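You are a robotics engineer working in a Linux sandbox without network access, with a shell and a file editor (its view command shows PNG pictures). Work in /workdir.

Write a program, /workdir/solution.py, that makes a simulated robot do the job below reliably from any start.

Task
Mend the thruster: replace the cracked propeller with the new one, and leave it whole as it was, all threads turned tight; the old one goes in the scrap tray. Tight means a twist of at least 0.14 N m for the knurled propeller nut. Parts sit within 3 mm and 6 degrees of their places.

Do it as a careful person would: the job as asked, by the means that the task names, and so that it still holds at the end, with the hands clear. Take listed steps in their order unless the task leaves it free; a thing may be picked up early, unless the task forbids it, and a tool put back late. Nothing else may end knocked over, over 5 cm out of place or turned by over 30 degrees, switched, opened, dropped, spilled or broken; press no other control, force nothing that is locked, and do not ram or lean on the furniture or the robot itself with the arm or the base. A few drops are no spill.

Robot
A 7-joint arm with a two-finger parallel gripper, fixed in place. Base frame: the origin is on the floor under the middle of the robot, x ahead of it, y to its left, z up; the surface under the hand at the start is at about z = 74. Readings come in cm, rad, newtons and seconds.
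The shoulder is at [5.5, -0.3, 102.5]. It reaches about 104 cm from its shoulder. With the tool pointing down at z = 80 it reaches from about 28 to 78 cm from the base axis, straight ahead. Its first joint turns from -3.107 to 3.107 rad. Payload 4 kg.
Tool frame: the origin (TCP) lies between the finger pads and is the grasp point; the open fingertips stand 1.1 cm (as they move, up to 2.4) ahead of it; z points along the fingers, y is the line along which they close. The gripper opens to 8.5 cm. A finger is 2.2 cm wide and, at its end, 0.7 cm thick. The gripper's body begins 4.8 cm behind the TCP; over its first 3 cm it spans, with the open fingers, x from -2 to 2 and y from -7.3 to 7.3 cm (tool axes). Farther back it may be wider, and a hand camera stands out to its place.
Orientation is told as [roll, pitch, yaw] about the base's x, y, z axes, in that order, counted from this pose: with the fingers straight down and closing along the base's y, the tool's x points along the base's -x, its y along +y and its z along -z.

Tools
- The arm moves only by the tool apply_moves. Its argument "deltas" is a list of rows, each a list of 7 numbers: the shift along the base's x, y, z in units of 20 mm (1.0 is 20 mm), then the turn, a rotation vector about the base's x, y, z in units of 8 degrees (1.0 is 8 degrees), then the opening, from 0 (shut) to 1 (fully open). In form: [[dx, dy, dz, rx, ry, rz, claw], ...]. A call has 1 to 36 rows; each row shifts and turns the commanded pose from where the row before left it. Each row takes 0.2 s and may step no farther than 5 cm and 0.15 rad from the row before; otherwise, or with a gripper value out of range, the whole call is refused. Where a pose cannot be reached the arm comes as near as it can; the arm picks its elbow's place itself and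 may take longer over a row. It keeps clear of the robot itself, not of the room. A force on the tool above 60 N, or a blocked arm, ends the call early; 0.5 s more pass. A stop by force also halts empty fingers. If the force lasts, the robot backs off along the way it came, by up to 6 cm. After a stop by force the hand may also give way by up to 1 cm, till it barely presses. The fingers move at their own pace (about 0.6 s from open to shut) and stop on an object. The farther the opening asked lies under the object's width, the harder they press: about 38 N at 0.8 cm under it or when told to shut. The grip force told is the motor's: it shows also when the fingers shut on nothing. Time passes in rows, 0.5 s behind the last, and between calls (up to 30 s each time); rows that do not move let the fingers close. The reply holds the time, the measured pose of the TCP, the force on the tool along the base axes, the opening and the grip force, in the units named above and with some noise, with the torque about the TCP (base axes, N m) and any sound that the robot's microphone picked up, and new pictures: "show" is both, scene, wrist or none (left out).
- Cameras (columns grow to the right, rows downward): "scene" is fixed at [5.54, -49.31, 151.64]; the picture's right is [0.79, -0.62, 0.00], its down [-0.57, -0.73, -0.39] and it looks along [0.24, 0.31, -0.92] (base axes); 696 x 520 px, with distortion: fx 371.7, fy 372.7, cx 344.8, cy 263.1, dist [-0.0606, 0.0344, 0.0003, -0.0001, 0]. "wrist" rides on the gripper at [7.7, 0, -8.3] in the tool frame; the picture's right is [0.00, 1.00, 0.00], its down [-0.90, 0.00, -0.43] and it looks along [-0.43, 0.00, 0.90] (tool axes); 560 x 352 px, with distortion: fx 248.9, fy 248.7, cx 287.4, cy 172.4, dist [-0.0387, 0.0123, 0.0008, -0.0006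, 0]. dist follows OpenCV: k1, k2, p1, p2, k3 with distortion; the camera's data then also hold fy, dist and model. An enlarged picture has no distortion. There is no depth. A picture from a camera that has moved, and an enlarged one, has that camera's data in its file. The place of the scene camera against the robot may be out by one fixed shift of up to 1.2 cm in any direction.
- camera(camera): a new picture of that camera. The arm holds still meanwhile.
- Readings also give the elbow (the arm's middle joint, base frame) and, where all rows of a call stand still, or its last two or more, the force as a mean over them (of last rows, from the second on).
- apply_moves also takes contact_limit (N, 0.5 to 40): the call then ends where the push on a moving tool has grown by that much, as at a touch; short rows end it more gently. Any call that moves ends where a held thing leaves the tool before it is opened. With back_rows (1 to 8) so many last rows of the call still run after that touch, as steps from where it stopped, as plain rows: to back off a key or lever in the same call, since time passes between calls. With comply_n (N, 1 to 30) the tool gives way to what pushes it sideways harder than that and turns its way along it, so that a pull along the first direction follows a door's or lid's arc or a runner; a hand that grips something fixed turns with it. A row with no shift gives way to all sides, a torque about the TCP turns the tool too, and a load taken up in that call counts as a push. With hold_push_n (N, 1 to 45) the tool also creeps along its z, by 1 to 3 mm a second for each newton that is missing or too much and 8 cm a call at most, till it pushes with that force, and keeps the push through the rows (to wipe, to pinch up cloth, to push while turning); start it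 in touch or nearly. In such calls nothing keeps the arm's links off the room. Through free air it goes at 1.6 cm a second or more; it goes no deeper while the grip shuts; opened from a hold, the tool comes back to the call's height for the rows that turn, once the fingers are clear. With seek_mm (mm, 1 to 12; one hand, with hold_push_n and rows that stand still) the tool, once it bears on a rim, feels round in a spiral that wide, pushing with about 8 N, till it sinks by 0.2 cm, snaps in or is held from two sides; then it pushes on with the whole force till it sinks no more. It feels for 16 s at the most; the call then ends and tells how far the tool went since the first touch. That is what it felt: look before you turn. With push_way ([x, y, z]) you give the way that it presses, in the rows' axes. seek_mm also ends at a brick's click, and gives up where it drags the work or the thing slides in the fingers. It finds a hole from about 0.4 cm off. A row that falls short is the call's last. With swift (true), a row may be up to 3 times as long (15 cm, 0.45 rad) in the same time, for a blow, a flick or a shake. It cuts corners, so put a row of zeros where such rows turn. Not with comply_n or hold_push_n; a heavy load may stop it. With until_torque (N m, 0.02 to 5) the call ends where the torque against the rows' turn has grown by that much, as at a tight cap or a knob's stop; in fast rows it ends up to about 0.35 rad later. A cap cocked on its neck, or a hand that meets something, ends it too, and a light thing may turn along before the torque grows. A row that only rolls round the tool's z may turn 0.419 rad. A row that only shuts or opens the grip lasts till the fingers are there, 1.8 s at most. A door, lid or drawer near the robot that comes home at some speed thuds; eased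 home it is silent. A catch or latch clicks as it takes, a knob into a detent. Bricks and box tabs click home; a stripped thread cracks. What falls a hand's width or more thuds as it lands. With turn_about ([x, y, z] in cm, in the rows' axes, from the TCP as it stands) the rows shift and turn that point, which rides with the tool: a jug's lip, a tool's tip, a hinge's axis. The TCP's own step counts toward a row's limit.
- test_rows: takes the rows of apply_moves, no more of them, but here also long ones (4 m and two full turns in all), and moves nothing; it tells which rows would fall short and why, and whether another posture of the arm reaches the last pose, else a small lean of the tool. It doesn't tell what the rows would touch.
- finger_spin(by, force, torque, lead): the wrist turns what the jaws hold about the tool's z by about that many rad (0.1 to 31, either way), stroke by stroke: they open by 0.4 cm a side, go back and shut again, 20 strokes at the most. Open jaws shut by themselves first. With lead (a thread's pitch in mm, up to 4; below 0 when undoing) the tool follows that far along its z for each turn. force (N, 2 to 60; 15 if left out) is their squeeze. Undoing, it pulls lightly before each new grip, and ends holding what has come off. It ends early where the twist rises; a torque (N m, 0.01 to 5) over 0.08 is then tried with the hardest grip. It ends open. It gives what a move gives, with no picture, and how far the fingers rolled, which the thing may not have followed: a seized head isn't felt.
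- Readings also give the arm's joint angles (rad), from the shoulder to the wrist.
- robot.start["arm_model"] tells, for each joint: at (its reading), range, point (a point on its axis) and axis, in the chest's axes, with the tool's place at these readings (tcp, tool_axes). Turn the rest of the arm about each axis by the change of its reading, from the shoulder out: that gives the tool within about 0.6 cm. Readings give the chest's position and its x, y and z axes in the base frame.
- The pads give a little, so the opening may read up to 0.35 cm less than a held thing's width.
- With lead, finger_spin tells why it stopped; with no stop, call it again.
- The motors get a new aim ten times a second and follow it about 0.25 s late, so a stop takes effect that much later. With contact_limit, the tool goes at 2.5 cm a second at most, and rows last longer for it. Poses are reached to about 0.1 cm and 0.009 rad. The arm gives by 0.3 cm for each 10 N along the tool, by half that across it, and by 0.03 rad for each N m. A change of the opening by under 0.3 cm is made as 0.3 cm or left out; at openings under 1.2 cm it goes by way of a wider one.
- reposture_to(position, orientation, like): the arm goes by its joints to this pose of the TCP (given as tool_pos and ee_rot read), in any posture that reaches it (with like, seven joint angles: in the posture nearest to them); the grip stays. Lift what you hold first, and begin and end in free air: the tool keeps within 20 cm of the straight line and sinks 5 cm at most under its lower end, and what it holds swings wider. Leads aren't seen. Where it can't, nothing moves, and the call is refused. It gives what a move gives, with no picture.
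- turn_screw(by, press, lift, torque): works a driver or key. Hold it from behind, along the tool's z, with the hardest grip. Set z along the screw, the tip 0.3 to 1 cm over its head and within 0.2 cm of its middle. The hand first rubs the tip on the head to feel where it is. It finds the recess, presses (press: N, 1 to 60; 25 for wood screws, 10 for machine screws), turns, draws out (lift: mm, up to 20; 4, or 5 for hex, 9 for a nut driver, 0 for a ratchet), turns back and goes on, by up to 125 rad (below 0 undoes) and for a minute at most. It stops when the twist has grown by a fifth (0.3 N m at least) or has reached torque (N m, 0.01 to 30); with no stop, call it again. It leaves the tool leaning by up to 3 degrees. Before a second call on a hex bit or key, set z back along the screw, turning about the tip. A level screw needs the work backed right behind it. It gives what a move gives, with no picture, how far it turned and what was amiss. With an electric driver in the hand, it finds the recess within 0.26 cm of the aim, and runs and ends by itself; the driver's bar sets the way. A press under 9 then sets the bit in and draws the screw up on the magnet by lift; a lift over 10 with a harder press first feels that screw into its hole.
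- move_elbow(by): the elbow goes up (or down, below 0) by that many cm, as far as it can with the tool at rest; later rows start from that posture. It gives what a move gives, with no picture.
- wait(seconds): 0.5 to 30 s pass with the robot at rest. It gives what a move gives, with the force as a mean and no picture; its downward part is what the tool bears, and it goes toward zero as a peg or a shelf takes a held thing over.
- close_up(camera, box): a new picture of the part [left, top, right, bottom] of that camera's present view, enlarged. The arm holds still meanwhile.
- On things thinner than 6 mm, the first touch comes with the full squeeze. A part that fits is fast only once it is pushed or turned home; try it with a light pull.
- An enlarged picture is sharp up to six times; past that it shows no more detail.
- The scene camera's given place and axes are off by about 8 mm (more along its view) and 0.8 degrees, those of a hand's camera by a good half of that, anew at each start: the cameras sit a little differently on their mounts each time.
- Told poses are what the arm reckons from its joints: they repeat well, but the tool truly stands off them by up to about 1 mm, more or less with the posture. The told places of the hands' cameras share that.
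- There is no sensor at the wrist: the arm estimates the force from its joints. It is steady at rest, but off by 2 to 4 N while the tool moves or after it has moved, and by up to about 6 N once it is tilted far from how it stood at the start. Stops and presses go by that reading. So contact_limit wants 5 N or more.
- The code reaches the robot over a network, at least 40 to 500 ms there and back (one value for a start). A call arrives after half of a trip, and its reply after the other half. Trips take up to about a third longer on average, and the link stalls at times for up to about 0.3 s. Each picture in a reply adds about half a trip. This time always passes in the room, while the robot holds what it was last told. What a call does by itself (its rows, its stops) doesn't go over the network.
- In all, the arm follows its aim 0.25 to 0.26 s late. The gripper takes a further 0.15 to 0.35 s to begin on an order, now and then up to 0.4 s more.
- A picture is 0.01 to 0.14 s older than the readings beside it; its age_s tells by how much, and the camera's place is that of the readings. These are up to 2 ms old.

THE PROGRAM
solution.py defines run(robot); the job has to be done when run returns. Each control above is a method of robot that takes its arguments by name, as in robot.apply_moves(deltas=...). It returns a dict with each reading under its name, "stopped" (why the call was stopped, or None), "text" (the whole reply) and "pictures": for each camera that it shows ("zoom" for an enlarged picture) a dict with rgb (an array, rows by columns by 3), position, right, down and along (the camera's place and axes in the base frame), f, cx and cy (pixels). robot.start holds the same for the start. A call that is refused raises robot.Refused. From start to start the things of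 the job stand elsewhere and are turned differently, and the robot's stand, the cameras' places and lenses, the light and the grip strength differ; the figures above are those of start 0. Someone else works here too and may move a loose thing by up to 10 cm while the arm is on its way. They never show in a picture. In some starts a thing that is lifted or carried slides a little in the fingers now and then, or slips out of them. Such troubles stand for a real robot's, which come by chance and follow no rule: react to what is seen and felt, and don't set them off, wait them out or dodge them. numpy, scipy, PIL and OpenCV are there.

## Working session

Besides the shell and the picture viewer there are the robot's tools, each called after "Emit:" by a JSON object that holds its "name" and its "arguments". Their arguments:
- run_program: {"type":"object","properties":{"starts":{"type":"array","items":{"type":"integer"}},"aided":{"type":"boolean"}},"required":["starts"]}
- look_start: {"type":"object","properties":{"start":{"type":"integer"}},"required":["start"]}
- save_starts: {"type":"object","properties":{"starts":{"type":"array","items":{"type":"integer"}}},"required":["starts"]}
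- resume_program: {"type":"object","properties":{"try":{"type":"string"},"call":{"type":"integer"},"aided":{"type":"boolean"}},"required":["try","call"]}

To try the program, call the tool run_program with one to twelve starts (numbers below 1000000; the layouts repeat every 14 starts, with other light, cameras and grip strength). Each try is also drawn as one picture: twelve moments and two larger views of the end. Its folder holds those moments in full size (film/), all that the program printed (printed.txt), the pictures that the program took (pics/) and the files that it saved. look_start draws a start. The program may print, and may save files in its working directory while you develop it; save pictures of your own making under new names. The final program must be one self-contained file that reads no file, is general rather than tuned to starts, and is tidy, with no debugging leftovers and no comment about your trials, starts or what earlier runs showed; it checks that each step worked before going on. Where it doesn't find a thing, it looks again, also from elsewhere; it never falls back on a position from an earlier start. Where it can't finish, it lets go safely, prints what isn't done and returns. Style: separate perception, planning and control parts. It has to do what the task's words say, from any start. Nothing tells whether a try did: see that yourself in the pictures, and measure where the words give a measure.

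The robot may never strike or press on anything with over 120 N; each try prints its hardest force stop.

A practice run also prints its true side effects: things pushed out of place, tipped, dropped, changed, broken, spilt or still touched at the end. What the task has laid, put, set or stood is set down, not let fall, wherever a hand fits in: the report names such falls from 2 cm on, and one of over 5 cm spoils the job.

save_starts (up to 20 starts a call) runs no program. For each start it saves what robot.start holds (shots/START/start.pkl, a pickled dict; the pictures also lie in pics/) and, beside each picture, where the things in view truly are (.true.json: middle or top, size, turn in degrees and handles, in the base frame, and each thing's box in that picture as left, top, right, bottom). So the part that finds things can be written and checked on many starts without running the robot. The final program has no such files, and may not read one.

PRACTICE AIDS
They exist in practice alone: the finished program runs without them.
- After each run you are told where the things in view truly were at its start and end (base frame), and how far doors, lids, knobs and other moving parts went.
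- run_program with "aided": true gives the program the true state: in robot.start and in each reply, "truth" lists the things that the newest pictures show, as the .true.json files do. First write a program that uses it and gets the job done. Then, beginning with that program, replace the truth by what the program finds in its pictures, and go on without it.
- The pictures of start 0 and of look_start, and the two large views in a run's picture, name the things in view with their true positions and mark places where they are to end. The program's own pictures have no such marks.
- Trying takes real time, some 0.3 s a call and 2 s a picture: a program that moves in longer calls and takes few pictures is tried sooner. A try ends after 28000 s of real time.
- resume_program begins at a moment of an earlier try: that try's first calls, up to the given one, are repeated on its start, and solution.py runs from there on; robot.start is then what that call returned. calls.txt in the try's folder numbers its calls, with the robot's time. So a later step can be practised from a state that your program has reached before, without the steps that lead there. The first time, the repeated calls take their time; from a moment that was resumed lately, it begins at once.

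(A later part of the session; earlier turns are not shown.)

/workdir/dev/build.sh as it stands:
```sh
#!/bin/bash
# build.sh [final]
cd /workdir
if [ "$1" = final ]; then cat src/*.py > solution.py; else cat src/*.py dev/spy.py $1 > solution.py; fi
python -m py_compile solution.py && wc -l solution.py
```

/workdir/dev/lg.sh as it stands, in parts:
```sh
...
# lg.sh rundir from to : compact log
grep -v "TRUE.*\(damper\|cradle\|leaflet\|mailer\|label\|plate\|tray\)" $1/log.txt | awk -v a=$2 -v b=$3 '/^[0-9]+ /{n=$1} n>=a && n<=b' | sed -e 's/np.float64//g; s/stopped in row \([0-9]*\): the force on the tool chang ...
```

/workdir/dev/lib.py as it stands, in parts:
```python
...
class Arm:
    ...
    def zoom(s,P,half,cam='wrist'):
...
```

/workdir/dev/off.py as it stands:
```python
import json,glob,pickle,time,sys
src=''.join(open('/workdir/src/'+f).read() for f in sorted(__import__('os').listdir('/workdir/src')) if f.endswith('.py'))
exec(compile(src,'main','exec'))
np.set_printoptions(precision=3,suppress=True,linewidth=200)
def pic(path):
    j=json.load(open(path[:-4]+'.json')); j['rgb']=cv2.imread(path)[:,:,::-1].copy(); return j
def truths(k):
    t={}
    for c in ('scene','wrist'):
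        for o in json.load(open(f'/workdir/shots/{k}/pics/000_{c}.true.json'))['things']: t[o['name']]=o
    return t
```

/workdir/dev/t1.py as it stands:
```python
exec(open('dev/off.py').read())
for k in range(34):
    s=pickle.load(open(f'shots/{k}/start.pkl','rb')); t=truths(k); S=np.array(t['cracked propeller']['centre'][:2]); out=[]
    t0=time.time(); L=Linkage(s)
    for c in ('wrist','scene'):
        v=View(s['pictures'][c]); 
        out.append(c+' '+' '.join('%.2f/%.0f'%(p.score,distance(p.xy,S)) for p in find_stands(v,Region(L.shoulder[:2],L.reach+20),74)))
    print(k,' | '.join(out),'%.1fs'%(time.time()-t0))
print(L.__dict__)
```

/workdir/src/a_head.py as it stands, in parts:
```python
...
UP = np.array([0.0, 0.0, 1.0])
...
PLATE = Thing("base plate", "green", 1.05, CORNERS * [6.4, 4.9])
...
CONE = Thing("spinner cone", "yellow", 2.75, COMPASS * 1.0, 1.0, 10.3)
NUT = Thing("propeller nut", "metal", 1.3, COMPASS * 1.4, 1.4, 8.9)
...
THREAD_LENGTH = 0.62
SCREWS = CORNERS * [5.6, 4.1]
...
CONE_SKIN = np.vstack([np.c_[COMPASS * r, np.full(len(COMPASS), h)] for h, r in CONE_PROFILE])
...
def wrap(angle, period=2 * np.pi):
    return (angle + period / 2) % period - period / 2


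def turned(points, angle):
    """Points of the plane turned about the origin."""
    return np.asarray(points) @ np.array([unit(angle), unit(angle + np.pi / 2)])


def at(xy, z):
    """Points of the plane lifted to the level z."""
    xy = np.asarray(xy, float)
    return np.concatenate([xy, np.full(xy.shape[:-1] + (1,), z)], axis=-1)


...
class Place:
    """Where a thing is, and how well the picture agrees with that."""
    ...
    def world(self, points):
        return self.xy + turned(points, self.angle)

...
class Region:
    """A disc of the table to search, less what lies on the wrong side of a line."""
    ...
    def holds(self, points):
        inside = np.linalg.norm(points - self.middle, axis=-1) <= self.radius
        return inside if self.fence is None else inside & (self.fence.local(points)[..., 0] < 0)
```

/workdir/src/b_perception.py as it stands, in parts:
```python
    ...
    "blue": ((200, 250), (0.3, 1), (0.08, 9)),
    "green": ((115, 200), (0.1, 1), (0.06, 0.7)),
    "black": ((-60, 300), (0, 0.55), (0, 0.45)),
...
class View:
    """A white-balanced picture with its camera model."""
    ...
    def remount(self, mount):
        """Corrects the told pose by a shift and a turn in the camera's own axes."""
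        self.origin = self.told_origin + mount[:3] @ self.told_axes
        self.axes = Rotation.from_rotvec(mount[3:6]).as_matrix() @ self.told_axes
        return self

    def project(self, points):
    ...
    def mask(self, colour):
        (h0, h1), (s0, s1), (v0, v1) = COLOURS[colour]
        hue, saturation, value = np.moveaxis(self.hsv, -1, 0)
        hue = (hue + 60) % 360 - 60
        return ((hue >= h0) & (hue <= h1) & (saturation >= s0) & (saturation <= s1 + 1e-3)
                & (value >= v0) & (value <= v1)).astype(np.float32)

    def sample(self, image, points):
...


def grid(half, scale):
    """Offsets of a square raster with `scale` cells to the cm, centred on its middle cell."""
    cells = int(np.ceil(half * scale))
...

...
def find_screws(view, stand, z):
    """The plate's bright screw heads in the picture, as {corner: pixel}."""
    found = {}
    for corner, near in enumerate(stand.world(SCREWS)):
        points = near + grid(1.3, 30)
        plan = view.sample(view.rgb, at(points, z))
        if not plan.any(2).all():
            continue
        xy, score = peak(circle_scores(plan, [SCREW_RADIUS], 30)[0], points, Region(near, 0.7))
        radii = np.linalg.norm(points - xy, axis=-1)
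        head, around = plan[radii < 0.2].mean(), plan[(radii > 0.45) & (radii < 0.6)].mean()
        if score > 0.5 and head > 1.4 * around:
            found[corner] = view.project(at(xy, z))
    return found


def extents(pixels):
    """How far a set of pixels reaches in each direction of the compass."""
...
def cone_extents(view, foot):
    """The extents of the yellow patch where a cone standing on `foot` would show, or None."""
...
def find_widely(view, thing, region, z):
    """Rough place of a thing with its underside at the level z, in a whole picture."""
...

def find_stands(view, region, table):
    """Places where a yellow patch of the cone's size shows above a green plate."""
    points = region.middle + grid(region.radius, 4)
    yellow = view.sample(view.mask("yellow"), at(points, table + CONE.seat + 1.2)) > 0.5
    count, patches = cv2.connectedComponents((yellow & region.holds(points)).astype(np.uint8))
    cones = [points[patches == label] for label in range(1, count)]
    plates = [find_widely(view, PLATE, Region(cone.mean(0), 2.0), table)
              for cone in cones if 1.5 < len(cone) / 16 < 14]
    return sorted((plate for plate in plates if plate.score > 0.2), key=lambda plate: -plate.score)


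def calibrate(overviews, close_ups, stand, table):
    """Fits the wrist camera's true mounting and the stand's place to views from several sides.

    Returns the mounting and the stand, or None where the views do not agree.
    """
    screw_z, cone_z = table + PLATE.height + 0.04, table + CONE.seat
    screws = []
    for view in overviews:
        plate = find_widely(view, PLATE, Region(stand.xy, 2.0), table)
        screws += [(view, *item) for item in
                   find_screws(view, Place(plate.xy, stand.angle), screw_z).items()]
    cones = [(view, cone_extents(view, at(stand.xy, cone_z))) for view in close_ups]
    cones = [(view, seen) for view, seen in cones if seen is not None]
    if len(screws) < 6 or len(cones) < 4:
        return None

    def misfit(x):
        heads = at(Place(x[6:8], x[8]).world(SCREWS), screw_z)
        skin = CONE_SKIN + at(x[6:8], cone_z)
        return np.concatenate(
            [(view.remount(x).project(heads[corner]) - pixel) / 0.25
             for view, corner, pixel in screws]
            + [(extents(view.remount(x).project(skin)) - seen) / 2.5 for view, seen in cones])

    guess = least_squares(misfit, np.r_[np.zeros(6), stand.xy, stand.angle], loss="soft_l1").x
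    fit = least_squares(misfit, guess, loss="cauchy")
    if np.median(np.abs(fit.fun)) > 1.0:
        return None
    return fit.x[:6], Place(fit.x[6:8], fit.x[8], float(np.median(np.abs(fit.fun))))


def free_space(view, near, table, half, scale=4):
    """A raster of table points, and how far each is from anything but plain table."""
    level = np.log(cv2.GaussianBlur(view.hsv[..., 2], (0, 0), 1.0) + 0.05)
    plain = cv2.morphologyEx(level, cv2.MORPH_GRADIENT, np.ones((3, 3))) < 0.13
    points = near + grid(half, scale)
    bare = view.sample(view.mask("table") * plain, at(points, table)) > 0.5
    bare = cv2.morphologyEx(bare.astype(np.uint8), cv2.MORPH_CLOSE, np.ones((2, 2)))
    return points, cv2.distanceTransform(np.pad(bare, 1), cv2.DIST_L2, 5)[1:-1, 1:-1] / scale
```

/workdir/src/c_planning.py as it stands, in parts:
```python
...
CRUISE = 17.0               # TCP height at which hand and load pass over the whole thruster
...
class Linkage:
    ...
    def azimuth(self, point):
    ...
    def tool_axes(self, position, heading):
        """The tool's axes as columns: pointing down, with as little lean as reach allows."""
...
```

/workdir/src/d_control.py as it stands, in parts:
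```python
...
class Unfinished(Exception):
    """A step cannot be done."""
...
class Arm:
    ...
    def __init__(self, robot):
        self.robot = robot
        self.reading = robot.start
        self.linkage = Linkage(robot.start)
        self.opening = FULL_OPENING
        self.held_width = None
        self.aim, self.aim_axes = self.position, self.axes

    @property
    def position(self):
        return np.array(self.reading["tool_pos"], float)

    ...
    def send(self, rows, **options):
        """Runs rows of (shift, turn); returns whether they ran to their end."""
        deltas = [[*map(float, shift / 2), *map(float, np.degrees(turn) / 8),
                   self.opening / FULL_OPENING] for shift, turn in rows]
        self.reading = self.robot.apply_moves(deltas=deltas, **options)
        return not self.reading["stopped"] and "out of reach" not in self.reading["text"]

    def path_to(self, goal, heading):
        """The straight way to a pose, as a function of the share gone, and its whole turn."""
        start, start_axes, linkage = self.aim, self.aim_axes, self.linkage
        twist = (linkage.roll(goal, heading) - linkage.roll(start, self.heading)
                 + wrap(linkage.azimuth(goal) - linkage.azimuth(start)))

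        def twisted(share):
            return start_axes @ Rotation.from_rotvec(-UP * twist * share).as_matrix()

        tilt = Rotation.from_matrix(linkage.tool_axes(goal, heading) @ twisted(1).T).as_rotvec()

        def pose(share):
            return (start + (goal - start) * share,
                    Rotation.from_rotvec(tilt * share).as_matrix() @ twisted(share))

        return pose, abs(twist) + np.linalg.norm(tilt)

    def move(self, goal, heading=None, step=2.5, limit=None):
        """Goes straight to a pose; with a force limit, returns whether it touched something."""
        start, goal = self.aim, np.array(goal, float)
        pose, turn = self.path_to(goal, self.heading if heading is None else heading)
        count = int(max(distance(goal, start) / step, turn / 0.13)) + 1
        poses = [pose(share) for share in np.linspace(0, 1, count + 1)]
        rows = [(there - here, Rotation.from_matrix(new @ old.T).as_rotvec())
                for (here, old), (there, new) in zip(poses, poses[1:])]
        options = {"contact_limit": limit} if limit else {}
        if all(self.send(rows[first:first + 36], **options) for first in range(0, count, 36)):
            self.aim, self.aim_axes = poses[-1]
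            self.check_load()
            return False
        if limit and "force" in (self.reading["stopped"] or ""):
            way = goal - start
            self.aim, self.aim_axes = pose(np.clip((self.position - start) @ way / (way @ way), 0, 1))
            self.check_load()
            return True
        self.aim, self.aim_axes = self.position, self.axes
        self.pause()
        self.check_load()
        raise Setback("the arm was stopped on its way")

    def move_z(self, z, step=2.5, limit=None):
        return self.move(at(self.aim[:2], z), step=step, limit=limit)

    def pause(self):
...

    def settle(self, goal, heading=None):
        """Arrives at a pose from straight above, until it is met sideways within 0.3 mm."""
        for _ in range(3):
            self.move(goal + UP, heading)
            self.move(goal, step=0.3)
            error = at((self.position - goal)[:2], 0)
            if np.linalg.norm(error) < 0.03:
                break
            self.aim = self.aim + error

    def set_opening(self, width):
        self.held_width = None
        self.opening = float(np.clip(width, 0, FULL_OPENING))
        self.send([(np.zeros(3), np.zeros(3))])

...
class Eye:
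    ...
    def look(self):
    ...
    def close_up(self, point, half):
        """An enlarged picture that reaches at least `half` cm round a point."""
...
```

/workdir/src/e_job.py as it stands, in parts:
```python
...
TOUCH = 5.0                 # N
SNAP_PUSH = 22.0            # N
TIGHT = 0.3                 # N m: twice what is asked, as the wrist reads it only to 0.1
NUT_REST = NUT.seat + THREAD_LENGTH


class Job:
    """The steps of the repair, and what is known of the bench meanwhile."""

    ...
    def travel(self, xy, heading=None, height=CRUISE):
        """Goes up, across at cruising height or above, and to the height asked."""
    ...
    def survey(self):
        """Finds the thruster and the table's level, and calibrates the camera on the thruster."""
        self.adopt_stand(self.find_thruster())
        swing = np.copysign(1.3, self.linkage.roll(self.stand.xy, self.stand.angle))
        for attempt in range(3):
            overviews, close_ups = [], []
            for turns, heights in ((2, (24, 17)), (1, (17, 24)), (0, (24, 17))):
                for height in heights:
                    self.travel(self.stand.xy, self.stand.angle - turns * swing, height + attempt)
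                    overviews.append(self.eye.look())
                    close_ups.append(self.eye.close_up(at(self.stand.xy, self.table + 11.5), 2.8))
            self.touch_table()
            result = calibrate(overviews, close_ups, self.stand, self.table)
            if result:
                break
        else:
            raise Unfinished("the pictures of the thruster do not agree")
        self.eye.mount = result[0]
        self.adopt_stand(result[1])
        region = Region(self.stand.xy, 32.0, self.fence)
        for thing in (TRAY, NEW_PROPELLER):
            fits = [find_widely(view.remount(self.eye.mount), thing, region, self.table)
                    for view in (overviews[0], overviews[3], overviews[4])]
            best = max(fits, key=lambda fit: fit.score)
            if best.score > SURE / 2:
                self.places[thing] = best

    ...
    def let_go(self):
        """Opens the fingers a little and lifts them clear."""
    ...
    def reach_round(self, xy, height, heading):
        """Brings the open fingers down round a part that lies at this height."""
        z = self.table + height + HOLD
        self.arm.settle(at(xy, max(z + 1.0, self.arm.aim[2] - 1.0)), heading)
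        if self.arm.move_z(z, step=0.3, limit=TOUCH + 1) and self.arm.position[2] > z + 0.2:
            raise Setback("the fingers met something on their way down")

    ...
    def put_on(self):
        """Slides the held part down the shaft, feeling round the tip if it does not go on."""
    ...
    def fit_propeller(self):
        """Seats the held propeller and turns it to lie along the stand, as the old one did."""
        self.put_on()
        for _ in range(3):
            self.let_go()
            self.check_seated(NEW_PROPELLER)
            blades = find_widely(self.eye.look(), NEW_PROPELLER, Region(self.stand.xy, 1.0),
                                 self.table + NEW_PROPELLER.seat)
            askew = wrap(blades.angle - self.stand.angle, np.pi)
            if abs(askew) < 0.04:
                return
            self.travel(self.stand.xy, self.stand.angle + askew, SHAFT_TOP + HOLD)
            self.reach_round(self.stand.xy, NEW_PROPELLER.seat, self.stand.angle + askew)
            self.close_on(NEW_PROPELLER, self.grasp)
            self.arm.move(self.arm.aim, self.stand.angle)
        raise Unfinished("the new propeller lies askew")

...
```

```bash
cd /workdir/src && python - <<'E'
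p=open('b_perception.py').read()
a=p.index('def find_stands('); b=p.index('def free_space')
p=p[:a]+'''def find_stands(view, region, table):
    """Places where a yellow patch of the cone's size shows above a green plate, best first."""
    points = region.middle + grid(region.radius, 4)
    yellow = view.sample(view.mask("yellow"), at(points, table + CONE.seat + 1.1)) > 0.5
    count, patches = cv2.connectedComponents((yellow & region.holds(points)).astype(np.uint8))
    stands = []
    for cone in (points[patches == label] for label in range(1, count)):
        if 1.5 < len(cone) / 16 < 14:
            plate = find_widely(view, PLATE, Region(cone.mean(0), 1.0), table)
            stands.append(Place(cone.mean(0), plate.angle, plate.score))
    return sorted((stand for stand in stands if stand.score > 0.1), key=lambda stand: -stand.score)


def calibrate(overviews, close_ups, stand, table):
    """Fits the wrist camera's true mounting and the stand's place to views from several sides.

    The cone's outline comes first; it tells where to look for the plate's screws.
    Returns the mounting and the stand, or None where the views do not agree.
    """
    screw_z, cone_z = table + PLATE.height + 0.04, table + CONE.seat
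    cones = [(view, cone_extents(view, at(stand.xy, cone_z))) for view in close_ups]
    cones = [(view, seen) for view, seen in cones if seen is not None]
    screws = []

    def misfit(x):
        heads = at(Place(x[6:8], x[8]).world(SCREWS), screw_z)
        skin = CONE_SKIN + at(x[6:8], cone_z)
        return np.concatenate(
            [x[:3] / 0.5, x[3:6] / 0.008, [(x[8] - stand.angle) / 0.1]]
            + [(extents(view.remount(x).project(skin)) - seen) / 2.5 for view, seen in cones]
            + [(view.remount(x).project(heads[corner]) - pixel) / 0.25
               for view, corner, pixel in screws])

    x = least_squares(misfit, np.r_[np.zeros(6), stand.xy, stand.angle], loss="soft_l1").x
    screws += [(view, *screw) for view in overviews
               for screw in find_screws(view.remount(x), Place(x[6:8], x[8]), screw_z).items()]
    fit = least_squares(misfit, least_squares(misfit, x, loss="soft_l1").x, loss="cauchy")
    if len(cones) < 4 or len(screws) < 6 or np.median(np.abs(fit.fun)) > 1.0:
        return None
    return fit.x[:6], Place(fit.x[6:8], fit.x[8], float(np.median(np.abs(fit.fun))))


'''+p[b:]
p=p.replace('"green": ((115, 200), (0.1, 1), (0.06, 0.7)),','"green": ((115, 200), (0.07, 1), (0.06, 0.8)),')
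p=p.replace("points = near + grid(1.3, 30)","points = near + grid(1.5, 30)").replace("Region(near, 0.7))","Region(near, 0.9))")
open('b_perception.py','w').write(p)

d=open('d_control.py').read()
d=d.replace('''        twist = (linkage.roll(goal, heading) - linkage.roll(start, self.heading)
                 + wrap(linkage.azimuth(goal) - linkage.azimuth(start)))
''','''        last_joint = self.reading["joint angles"][-1]
        roll = last_joint + wrap(linkage.roll(start, self.heading) - last_joint)
        twist = linkage.roll(goal, heading) - roll + wrap(linkage.azimuth(goal) - linkage.azimuth(start))
''')
d=d.replace('''    def move_z(self, z, step=2.5, limit=None):
        return self.move(at(self.aim[:2], z), step=step, limit=limit)
''','''    def move_z(self, z, step=2.5, limit=None):
        return self.move(at(self.aim[:2], z), step=step, limit=limit)
''')
d=d.replace('''        twist = linkage.roll(goal, heading) - roll + wrap(linkage.azimuth(goal) - linkage.azimuth(start))
''','''        twist = 0.0 if heading is None else (
            linkage.roll(goal, heading) - roll + wrap(linkage.azimuth(goal) - linkage.azimuth(start)))
        goal_axes = linkage.tool_axes(goal, self.heading if heading is None else heading)
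''')
d=d.replace("linkage.tool_axes(goal, heading) @ twisted(1).T","goal_axes @ twisted(1).T")
d=d.replace("self.path_to(goal, self.heading if heading is None else heading)","self.path_to(goal, heading)")
a=d.index('    def settle('); b=d.index('    def set_opening')
d=d[:a]+'''    def settle(self, goal, heading=None):
        """Arrives at a pose from straight above, and again while it is missed sideways."""
        for _ in range(3):
            self.move(goal + 0.6 * UP, heading)
            self.move(goal, step=0.2)
            error = at((self.position - goal)[:2], 0)
            if np.linalg.norm(error) < 0.05:
                break
            self.aim = self.aim + 0.7 * error

'''+d[b:]
open('d_control.py','w').write(d)

e=open('e_job.py').read()
e=e.replace('''            for turns, heights in ((2, (24, 17)), (1, (17, 24)), (0, (24, 17))):
                for height in heights:
                    self.travel(self.stand.xy, self.stand.angle - turns * swing, height + attempt)
                    overviews.append(self.eye.look())
                    close_ups.append(self.eye.close_up(at(self.stand.xy, self.table + 11.5), 2.8))
''','''            for turns, aside, height in SURVEY_POSES:
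                self.travel(self.stand.xy + turned(aside, self.fence.angle),
                            self.stand.angle - turns * swing, height + attempt)
                overviews.append(self.eye.look())
                close_ups.append(self.eye.close_up(at(self.stand.xy, self.table + 11.5), 2.8))
''')
e=e.replace('''NUT_REST = NUT.seat + THREAD_LENGTH
''','''NUT_REST = NUT.seat + THREAD_LENGTH
# Views of the stand: swings of the wrist, offset (backward, sideways), height.
SURVEY_POSES = [(2, (-6, 4), 24), (2, (0, 0), CRUISE), (1, (0, 0), CRUISE),
                (1, (-5, 0), 22), (0, (-6, -4), 24), (0, (0, 0), CRUISE)]
''')
e=e.replace('''        self.put_on()
        self.arm.move_z(self.arm.aim[2] - 2.5, step=0.15, limit=SNAP_PUSH)
        self.let_go()
''','''        self.arm.sounds.clear()
        self.put_on()
        for push in SNAP_PUSHES:
            self.arm.move_z(self.arm.aim[2] - 3.0, step=0.15, limit=push)
            if "snap" in " ".join(self.arm.sounds):
                break
        else:
            raise Unfinished("the cone does not snap home")
        self.let_go()
''')
e=e.replace("SNAP_PUSH = 22.0            # N","SNAP_PUSHES = (22.0, 28.0, 35.0)")
e=e.replace("self.arm.settle(at(xy, max(z + 1.0, self.arm.aim[2] - 1.0)), heading)","self.arm.settle(at(xy, max(z + 1.0, self.arm.aim[2] - 0.6)), heading)")
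open('e_job.py','w').write(e)
d=open('d_control.py').read()
d=d.replace('''        self.held_width = None
        self.aim, self.aim_axes = self.position, self.axes

    @property
    def position''','''        self.held_width = None
        self.sounds = []
        self.aim, self.aim_axes = self.position, self.axes

    @property
    def position''')
d=d.replace('''deltas=deltas, **options)
''','''deltas=deltas, **options)
        self.sounds += [line for line in self.reading["text"].splitlines() if line.startswith("heard")]
''')
open('d_control.py','w').write(d)
E
cd /workdir; cat > dev/t3.py <<'E'
exec(open('dev/off.py').read())
for d,S,a in (('runs/017_start10',[34.16,-55.36],.76),('runs/017_start3',[68.5,-20.3],1.6),('runs/017_start0',[45.4,-52],.8),('runs/017_start11',[58.5,-10],1.55)):
    w=[View(pic(f)) for f in sorted(glob.glob(d+'/pics/*wrist.png'))[1:8] if '000_' not in f]
    z=[View(pic(f),w[0].white) for f in sorted(glob.glob(d+'/pics/*zoom.png'))[:6]]
    print([ (s.xy,round(s.angle,2),round(s.score,2),len(find_screws(v,s,75.05))) for v in w for s in find_stands(v,Region(np.array(S),12),74)])
    t=time.time(); print(calibrate(w,z,Place(np.array(S),a),74.0),time.time()-t)
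E
python dev/t3.py | sed 's/np.float64//g; s/array//g'; python dev/t1.py | cut -c1-90 | awk '{printf "%s; ", $0}'; dev/build.sh
```

```text
[(([ 34.285, -55.61 ]), (0.76), 0.34, 2), (([ 34.668, -56.184]), (0.78), 0.2, 4), (([ 34.739, -56.24 ]), (0.77), 0.12, 4), (([ 34.192, -56.056]), (0.78), 0.21, 4), (([ 34.257, -55.894]), (0.78), 0.22, 4), (([ 34.359, -55.331]), (0.77), 0.27, 4), (([ 34.324, -55.309]), (0.78), 0.22, 4)]
(([-0.568,  0.188,  0.862, -0.015, -0.007,  0.011]), Place(xy=([ 34.555, -55.703]), angle=(0.7898913104891037), score=0.49554704973605795)) 0.42556142807006836
[(([ 68.411, -19.731]), (1.57), 0.45, 3), (([ 69.075, -20.168]), (1.58), 0.37, 4), (([ 69.193, -19.891]), (1.59), 0.31, 3), (([ 68.881, -20.329]), (1.57), 0.33, 3), (([ 68.697, -20.286]), (1.57), 0.35, 4), (([ 68.461, -19.86 ]), (1.57), 0.47, 4), (([ 68.484, -20.082]), (1.57), 0.4, 4)]
(([-0.175, -0.031, -1.156,  0.002,  0.009, -0.011]), Place(xy=([ 68.784, -19.956]), angle=(1.568477192838433), score=0.3214905357658381)) 0.3943898677825928
[(([ 44.781, -51.64 ]), (0.76), 0.45, 2), (([ 45.15 , -52.824]), (0.79), 0.31, 4), (([ 45.178, -52.735]), (0.78), 0.27, 4), (([ 44.68 , -52.421]), (0.79), 0.3, 4), (([ 44.623, -52.418]), (0.78), 0.3, 4), (([ 44.927, -51.742]), (0.78), 0.39, 4), (([ 44.865, -51.74 ]), (0.79), 0.36, 4)]
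(([-0.392, -0.191,  0.142, -0.   ,  0.006,  0.003]), Place(xy=([ 45.113, -52.24 ]), angle=(0.7875444412599418), score=0.41948636737376127)) 0.34087371826171875
[(([ 58.973, -10.027]), (1.57), 0.47, 4), (([58.667, -9.85 ]), (1.57), 0.37, 4), (([58.73 , -9.723]), (1.59), 0.32, 3), (([59.138, -9.942]), (1.59), 0.35, 3), (([58.952, -9.89 ]), (1.59), 0.34, 4), (([ 59.029, -10.208]), (1.58), 0.45, 4), (([ 59.045, -10.291]), (1.57), 0.42, 4)]
(([ 0.243,  0.273, -0.531, -0.008, -0.001,  0.   ]), Place(xy=([ 58.778, -10.106]), angle=(1.581432396122373), score=0.322012266273407)) 0.30152392387390137
0 wrist 0.52/1 0.19/21 | scene 0.43/1 1.9s; 1 wrist 0.24/0 | scene 0.46/0 2.1s; 2 wrist 0.52/1 | scene 0.52/1 1.9s; 3 wrist 0.15/22 | scene 0.47/1 1.7s; 4 wrist 0.47/1 0.23/26 | scene 0.38/2 1.6s; 5 wrist  | scene 0.36/1 1.2s; 6 wrist  | scene 0.43/0 0.7s; 7 wrist  | scene 0.37/0 1.4s; 8 wrist 0.44/0 | scene 0.46/2 1.1s; 9 wrist 0.51/0 0.15/23 | scene 0.45/4 1.1s; 10 wrist 0.47/0 | scene 0.55/2 1.7s; 11 wrist 0.53/0 0.21/25 | scene 0.49/0 1.6s; 12 wrist 0.51/1 0.19/22 | scene 0.53/4 2.5s; 13 wrist 0.52/0 | scene 0.48/2 1.1s; 14 wrist 0.37/1 0.27/23 | scene 0.47/1 0.15/21 2.3s; 15 wrist  | scene 0.43/1 0.9s; 16 wrist 0.47/0 | scene 0.44/1 1.8s; 17 wrist 0.53/1 | scene 0.45/1 1.3s; 18 wrist 0.35/0 0.16/24 | scene 0.51/7 2.3s; 19 wrist 0.47/0 | scene 0.46/1 2.3s; 20 wrist 0.41/2 | scene 0.44/1 1.4s; 21 wrist  | scene 0.51/2 1.4s; 22 wrist  | scene 0.44/5 2.2s; 23 wrist 0.47/2 0.13/22 | scene 0.36/1 2.5s; 24 wrist 0.47/0 0.23/18 | scene 0.40/2 0.19/19 1.3s; 25 wrist 0.42/0 0.18/26 | scene 0.48/3 1.5s; 26 wrist 0.47/0 0.16/21 | scene 0.40/0 1.4s; 27 wrist 0.38/1 0.13/22 | scene 0.39/1 1.2s; 28 wrist 0.43/0 0.28/22 | scene 0.53/3 1.6s; 29 wrist 0.54/1 0.24/23 | scene 0.34/1 1.7s; 30 wrist 0.36/1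 | scene 0.46/2 0.5s; 31 wrist 0.50/1 0.18/24 | scene 0.49/2 0.9s; 32 wrist 0.55/1 | scene 0.49/3 1.0s; 33 wrist 0.42/1 | scene 0.60/2 1.2s; {'shoulder': array([  6.01,   0.  , 102.49]), 'reach': 72.31597512087893, 'hand': 30.95001; 1172 solution.py
```

```bash
cd /workdir && ls && cat dev/build.sh && wc -l src/*.py && cat src/a_head.py src/b_perception.py
```

```text
__pycache__
dev
pics
runs
shots
solution.py
src
start0
#!/bin/bash
# build.sh [final]
cd /workdir
if [ "$1" = final ]; then cat src/*.py > solution.py; else cat src/*.py dev/spy.py $1 > solution.py; fi
python -m py_compile solution.py && wc -l solution.py
  125 src/a_head.py
  266 src/b_perception.py
  127 src/c_planning.py
  180 src/d_control.py
  432 src/e_job.py
 1130 total
"""Mends the thruster: swaps the cracked propeller for the new one.

The cone, the nut and the washer come off and are parked on the table, the
cracked propeller goes into the scrap tray, and the stack is built up again
round the new one.

Lengths are in cm, angles in rad and places in the robot's base frame; a
"height" is counted from the table. The hand's "heading" is the direction of
the tool's x axis, the side on which its camera sits.
"""
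import itertools
from dataclasses import dataclass

import cv2
import numpy as np
from scipy.optimize import least_squares
from scipy.spatial.transform import Rotation

# ---------------------------------------------------------------------------
# The things of the job
# ---------------------------------------------------------------------------

UP = np.array([0.0, 0.0, 1.0])
CORNERS = np.array([[1, 1], [1, -1], [-1, -1], [-1, 1]])
COMPASS = np.array([[np.cos(a), np.sin(a)] for a in np.arange(48) * np.pi / 24])


@dataclass(frozen=True, eq=False)
class Thing:
    """A thing as seen from above; `radius` and `seat` are for parts on the shaft."""
    name: str
    colour: str
    height: float
    outline: np.ndarray
    radius: float = 0.0     # of the round body that the fingers hold
    seat: float = 0.0       # height of its underside when it is fitted

    @property
    def has_blades(self):
        return self.outline is BLADES


HALF_BLADE = np.array([[0.0, 0.9], [1.0, 0.62], [2.0, 0.85], [3.0, 1.08], [4.2, 1.18],
                       [6.0, 1.08], [7.0, 0.9], [8.0, 0.55], [8.95, 0.05]])
BLADES = np.vstack([HALF_BLADE, HALF_BLADE[::-1] * [1, -1],
                    -HALF_BLADE, HALF_BLADE[::-1] * [-1, 1]])

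PLATE = Thing("base plate", "green", 1.05, CORNERS * [6.4, 4.9])
TRAY = Thing("scrap tray", "red", 2.4, CORNERS * [10.5, 3.75])
CONE = Thing("spinner cone", "yellow", 2.75, COMPASS * 1.0, 1.0, 10.3)
NUT = Thing("propeller nut", "metal", 1.3, COMPASS * 1.4, 1.4, 8.9)
WASHER = Thing("washer", "blue", 0.8, COMPASS * 1.1, 1.1, 8.1)
OLD_PROPELLER = Thing("cracked propeller", "black", 1.1, BLADES, 0.9, 7.0)
NEW_PROPELLER = Thing("new propeller", "orange", 1.1, BLADES, 0.9, 7.0)

TABLE_ROUGHLY = 74.0
TRAY_FLOOR = 0.4
SHAFT_TOP = 11.35
BORE = 0.33                 # radius of the hole in the nut, the washer and the hubs
THREAD_PITCH = 0.1
THREAD_LENGTH = 0.62
SCREWS = CORNERS * [5.6, 4.1]
SCREW_RADIUS = 0.29
CONE_PROFILE = [(0.0, 0.99), (1.2, 0.995), (1.5, 0.935), (1.8, 0.855), (2.05, 0.725),
                (2.3, 0.58), (2.5, 0.415), (2.65, 0.25), (2.775, 0.0)]
CONE_SKIN = np.vstack([np.c_[COMPASS * r, np.full(len(COMPASS), h)] for h, r in CONE_PROFILE])

FINGERTIPS = 2.42           # ahead of the TCP, with the fingers nearly shut
HOLD = FINGERTIPS + 0.15    # from the TCP to the underside of a held part
FULL_OPENING = 8.5


def unit(angle):
    return np.array([np.cos(angle), np.sin(angle)])


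def wrap(angle, period=2 * np.pi):
    return (angle + period / 2) % period - period / 2


def turned(points, angle):
    """Points of the plane turned about the origin."""
    return np.asarray(points) @ np.array([unit(angle), unit(angle + np.pi / 2)])


def at(xy, z):
    """Points of the plane lifted to the level z."""
    xy = np.asarray(xy, float)
    return np.concatenate([xy, np.full(xy.shape[:-1] + (1,), z)], axis=-1)


def distance(a, b):
    return float(np.linalg.norm(np.subtract(a, b)))


@dataclass
class Place:
    """Where a thing is, and how well the picture agrees with that."""
    xy: np.ndarray
    angle: float = 0.0
    score: float = 0.0

    def world(self, points):
        return self.xy + turned(points, self.angle)

    def local(self, points):
        return turned(points - self.xy, -self.angle)

    def covers(self, thing, xy, margin=0.0):
        """Whether xy lies over the rectangular thing that stands here."""
        return bool(np.all(np.abs(self.local(xy)) < thing.outline.max(0) + margin))


@dataclass
class Region:
    """A disc of the table to search, less what lies on the wrong side of a line."""
    middle: np.ndarray
    radius: float
    fence: Place = None     # a point of that line and the direction beyond it

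    def holds(self, points):
        inside = np.linalg.norm(points - self.middle, axis=-1) <= self.radius
        return inside if self.fence is None else inside & (self.fence.local(points)[..., 0] < 0)


# ---------------------------------------------------------------------------
# Perception
# ---------------------------------------------------------------------------

# Ranges of hue (degrees), saturation and brightness; the bare table has brightness 1.
COLOURS = {
    "yellow": ((35, 68), (0.5, 1), (0.25, 9)),
    "orange": ((10, 34), (0.35, 1), (0.25, 9)),
    "red": ((-25, 10), (0.5, 1), (0.15, 9)),
    "blue": ((200, 250), (0.3, 1), (0.08, 9)),
    "green": ((115, 200), (0.07, 1), (0.06, 0.8)),
    "black": ((-60, 300), (0, 0.55), (0, 0.45)),
    "metal": ((-60, 300), (0, 0.3), (0.3, 9)),
    "table": ((-60, 300), (0, 0.2), (0.5, 1.5)),
}


def table_white(picture):
    """The colour in which a camera shows the grey table, taken from the plain, pale areas."""
    rgb = cv2.blur(picture["rgb"].astype(np.float32), (5, 5))
    high, low = rgb.max(2), rgb.min(2)
    roughness = cv2.morphologyEx(high, cv2.MORPH_GRADIENT, np.ones((9, 9))) / (high + 1)
    pale = (high > 70) & (high - low < 0.27 * high)
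    if not pale.any():
        return np.full(3, 160, np.float32)
    return np.median(rgb[pale & (roughness <= np.median(roughness[pale]))], axis=0)


class View:
    """A white-balanced picture with its camera model."""

    def __init__(self, picture, white=None, mount=np.zeros(6)):
        self.white = table_white(picture) if white is None else white
        self.rgb = cv2.GaussianBlur(picture["rgb"].astype(np.float32), (0, 0), 0.7) / self.white
        self.hsv = cv2.cvtColor(self.rgb, cv2.COLOR_RGB2HSV)
        self.told_origin = np.array(picture["position"], float)
        self.told_axes = np.array([picture["right"], picture["down"], picture["along"]], float)
        self.focal = np.array([picture["f"], picture.get("fy", picture["f"])])
        self.middle = np.array([picture["cx"], picture["cy"]]) - 0.5
        self.lens = picture.get("dist", np.zeros(5))
        self.remount(mount)

    def remount(self, mount):
        """Corrects the told pose by a shift and a turn in the camera's own axes."""
        self.origin = self.told_origin + mount[:3] @ self.told_axes
        self.axes = Rotation.from_rotvec(mount[3:6]).as_matrix() @ self.told_axes
        return self

    def project(self, points):
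        seen = (points - self.origin) @ self.axes.T
        x, y = np.moveaxis(seen[..., :2] / np.maximum(seen[..., 2:], 1e-3), -1, 0).clip(-3, 3)
        k1, k2, p1, p2, _ = self.lens
        r2 = x * x + y * y
        swell = 1 + k1 * r2 + k2 * r2 * r2
        bent = [x * swell + 2 * p1 * x * y + p2 * (r2 + 2 * x * x),
                y * swell + 2 * p2 * x * y + p1 * (r2 + 2 * y * y)]
        return np.stack(bent, axis=-1) * self.focal + self.middle

    def mask(self, colour):
        (h0, h1), (s0, s1), (v0, v1) = COLOURS[colour]
        hue, saturation, value = np.moveaxis(self.hsv, -1, 0)
        hue = (hue + 60) % 360 - 60
        return ((hue >= h0) & (hue <= h1) & (saturation >= s0) & (saturation <= s1 + 1e-3)
                & (value >= v0) & (value <= v1)).astype(np.float32)

    def sample(self, image, points):
        pixels = self.project(points).astype(np.float32)
        return cv2.remap(image, pixels[..., 0], pixels[..., 1], cv2.INTER_LINEAR)


def grid(half, scale):
    """Offsets of a square raster with `scale` cells to the cm, centred on its middle cell."""
    cells = int(np.ceil(half * scale))
    steps = np.arange(-cells, cells + 1) / scale
    return np.stack(np.meshgrid(steps, steps), axis=-1)


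def correlate(image, kernel):
    return cv2.filter2D(image.astype(np.float32), -1, kernel.astype(np.float32),
                        borderType=cv2.BORDER_CONSTANT)


def peak(scores, points, region):
    """The best score inside the region, and the middle of its hilltop."""
    scores = np.where(region.holds(points), scores, -9)
    best = np.unravel_index(scores.argmax(), scores.shape)
    weights = np.maximum(scores - scores[best] + 0.04, 0)
    weights *= np.linalg.norm(points - points[best], axis=-1) < 0.6
    return (points * weights[..., None]).sum((0, 1)) / weights.sum(), float(scores[best])


def outline_kernels(outline, scale):
    """Averaging kernels for the inside of an outline and for a band round it."""
    cells = len(grid(np.linalg.norm(outline, axis=1).max() + 1, scale))
    inside = np.zeros((cells, cells), np.uint8)
    cv2.fillPoly(inside, [np.round((outline * scale + cells // 2) * 16).astype(np.int32)], 1, shift=4)
    width = 2 * round(0.7 * scale) + 1
    band = cv2.dilate(inside, cv2.getStructuringElement(cv2.MORPH_ELLIPSE, (width, width))) - inside
    return inside / inside.sum(), band / band.sum()


def find_outline(view, thing, region, z):
    """Best fit of the thing's coloured outline at the level z: first roughly, then finely."""
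    own = view.mask(thing.colour)
    evidence = own - 0.5 * view.mask("table") * (1 - own)
    size = np.linalg.norm(thing.outline, axis=1).max() + 1
    best = Place(region.middle)
    for scale, turns in ((3, np.arange(0, np.pi, 0.08)), (10, np.arange(-0.09, 0.1, 0.01))):
        points = region.middle + grid(region.radius + size, scale)
        own_map, evidence_map = (view.sample(image, at(points, z)) for image in (own, evidence))
        fits = []
        for angle in [0.0] if thing is CONE else best.angle + turns:
            inside, band = outline_kernels(turned(thing.outline, angle), scale)
            scores = correlate(evidence_map, inside) - correlate(own_map, band)
            xy, score = peak(scores, points, region)
            fits.append(Place(xy, angle, score))
        best = max(fits, key=lambda fit: fit.score)
        region = Region(best.xy, 1.0)
    return best


def circle_scores(plan, radii, scale):
    """For each radius a map of how clearly a circular edge runs round each cell (up to 1)."""
    levels = np.log(plan + 0.08)
    slopes = cv2.Sobel(levels, -1, 1, 0) + 1j * cv2.Sobel(levels, -1, 0, 1)
    energy = (np.abs(slopes) ** 2).sum(2)
    edges = (slopes ** 2).sum(2) / (energy + 4 * np.median(energy[plan.sum(2) > 0]) + 1e-4)
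    maps = []
    for radius in radii:
        offsets = grid(radius + 0.3, scale)
        spokes = offsets[..., 0] + 1j * offsets[..., 1]
        ring = np.exp(-0.5 * ((np.abs(spokes) - radius) / max(0.7 / scale, 0.025)) ** 2)
        kernel = ring * np.exp(2j * np.angle(spokes)) / ring.sum()
        maps.append(correlate(edges.real, kernel.real) + correlate(edges.imag, kernel.imag))
    return maps


def find_ring(view, part, region, z):
    """Best fit of a part's round top face with its hole, at the level z."""
    scale = 40 if region.radius < 2 else 12
    points = region.middle + grid(region.radius + part.radius + 0.3, scale)
    plan = view.sample(view.rgb, at(points, z))
    if not plan.any():
        return Place(region.middle)
    hole, rim = circle_scores(plan, (BORE, part.radius), scale)
    radii = np.linalg.norm(grid(part.radius, scale), axis=-1)
    face = (radii > BORE + 0.1) & (radii < part.radius - 0.1)
    coloured = correlate(view.sample(view.mask(part.colour), at(points, z)), face / face.sum())
    xy, score = peak((0.6 * hole + 0.4 * rim) * np.minimum(2 * coloured, 1), points, region)
    return Place(xy, 0.0, score)


def find_screws(view, stand, z):
    """The plate's bright screw heads in the picture, as {corner: pixel}."""
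    found = {}
    for corner, near in enumerate(stand.world(SCREWS)):
        points = near + grid(1.5, 30)
        plan = view.sample(view.rgb, at(points, z))
        if not plan.any(2).all():
            continue
        xy, score = peak(circle_scores(plan, [SCREW_RADIUS], 30)[0], points, Region(near, 0.9))
        radii = np.linalg.norm(points - xy, axis=-1)
        head, around = plan[radii < 0.2].mean(), plan[(radii > 0.45) & (radii < 0.6)].mean()
        if score > 0.5 and head > 1.4 * around:
            found[corner] = view.project(at(xy, z))
    return found


def extents(pixels):
    """How far a set of pixels reaches in each direction of the compass."""
    return (pixels @ COMPASS.T).max(0)


def cone_extents(view, foot):
    """The extents of the yellow patch where a cone standing on `foot` would show, or None."""
    expected = np.zeros(view.rgb.shape[:2], np.uint8)
    cv2.fillConvexPoly(expected, cv2.convexHull(view.project(CONE_SKIN + foot).astype(np.int32)), 1)
    patches = cv2.connectedComponents(view.mask("yellow").astype(np.uint8))[1]
    shares = np.bincount(patches[expected > 0], minlength=2)[1:]
    pixels = np.argwhere(patches == 1 + shares.argmax())[:, ::-1]
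    if shares.max() == 0 or len(pixels) < 0.4 * expected.sum():
        return None
    return extents(pixels) + 0.3


def find_cone(view, near, z):
    """Fit of an upright cone with its foot at the level z to a close-up."""
    seen = cone_extents(view, at(near, z))
    if seen is None:
        return Place(near)
    pixel = distance(view.origin, at(near, z)) / view.focal[0]

    def misfit(xy):
        return (extents(view.project(CONE_SKIN + at(xy, z))) - seen) * pixel

    xy = least_squares(misfit, near).x
    fit = least_squares(misfit, xy, loss="cauchy", f_scale=0.02)
    return Place(fit.x, 0.0, float(np.mean(np.abs(fit.fun) < 0.06)))


def find_closely(view, part, near, z):
    """Exact place of a part with its underside at the level z, in a close-up."""
    if part is CONE:
        return find_cone(view, near, z)
    return find_ring(view, part, Region(near, 1.0), z + part.height)


def find_widely(view, thing, region, z):
    """Rough place of a thing with its underside at the level z, in a whole picture."""
    if thing in (NUT, WASHER):
        return find_ring(view, thing, region, z + thing.height)
    return find_outline(view, thing, region, z + thing.height * (0.5 if thing.radius else 1.0))


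def find_stands(view, region, table):
    """Places where a yellow patch of the cone's size shows above a green plate, best first."""
    points = region.middle + grid(region.radius, 4)
    yellow = view.sample(view.mask("yellow"), at(points, table + CONE.seat + 1.1)) > 0.5
    count, patches = cv2.connectedComponents((yellow & region.holds(points)).astype(np.uint8))
    stands = []
    for cone in (points[patches == label] for label in range(1, count)):
        if 1.5 < len(cone) / 16 < 14:
            plate = find_widely(view, PLATE, Region(cone.mean(0), 1.0), table)
            stands.append(Place(cone.mean(0), plate.angle, plate.score))
    return sorted((stand for stand in stands if stand.score > 0.1), key=lambda stand: -stand.score)


def calibrate(overviews, close_ups, stand, table):
    """Fits the wrist camera's true mounting and the stand's place to views from several sides.

    The cone's outline comes first; it tells where to look for the plate's screws.
    Returns the mounting and the stand, or None where the views do not agree.
    """
    screw_z, cone_z = table + PLATE.height + 0.04, table + CONE.seat
    cones = [(view, cone_extents(view, at(stand.xy, cone_z))) for view in close_ups]
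    cones = [(view, seen) for view, seen in cones if seen is not None]
    screws = []

    def misfit(x):
        heads = at(Place(x[6:8], x[8]).world(SCREWS), screw_z)
        skin = CONE_SKIN + at(x[6:8], cone_z)
        return np.concatenate(
            [x[:3] / 0.5, x[3:6] / 0.008, [(x[8] - stand.angle) / 0.1]]
            + [(extents(view.remount(x).project(skin)) - seen) / 2.5 for view, seen in cones]
            + [(view.remount(x).project(heads[corner]) - pixel) / 0.25
               for view, corner, pixel in screws])

    x = least_squares(misfit, np.r_[np.zeros(6), stand.xy, stand.angle], loss="soft_l1").x
    screws += [(view, *screw) for view in overviews
               for screw in find_screws(view.remount(x), Place(x[6:8], x[8]), screw_z).items()]
    fit = least_squares(misfit, least_squares(misfit, x, loss="soft_l1").x, loss="cauchy")
    if len(cones) < 4 or len(screws) < 6 or np.median(np.abs(fit.fun)) > 1.0:
        return None
    return fit.x[:6], Place(fit.x[6:8], fit.x[8], float(np.median(np.abs(fit.fun))))


def free_space(view, near, table, half, scale=4):
    """A raster of table points, and how far each is from anything but plain table."""
    level = np.log(cv2.GaussianBlur(view.hsv[..., 2], (0, 0), 1.0) + 0.05)
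    plain = cv2.morphologyEx(level, cv2.MORPH_GRADIENT, np.ones((3, 3))) < 0.13
    points = near + grid(half, scale)
    bare = view.sample(view.mask("table") * plain, at(points, table)) > 0.5
    bare = cv2.morphologyEx(bare.astype(np.uint8), cv2.MORPH_CLOSE, np.ones((2, 2)))
    return points, cv2.distanceTransform(np.pad(bare, 1), cv2.DIST_L2, 5)[1:-1, 1:-1] / scale
```

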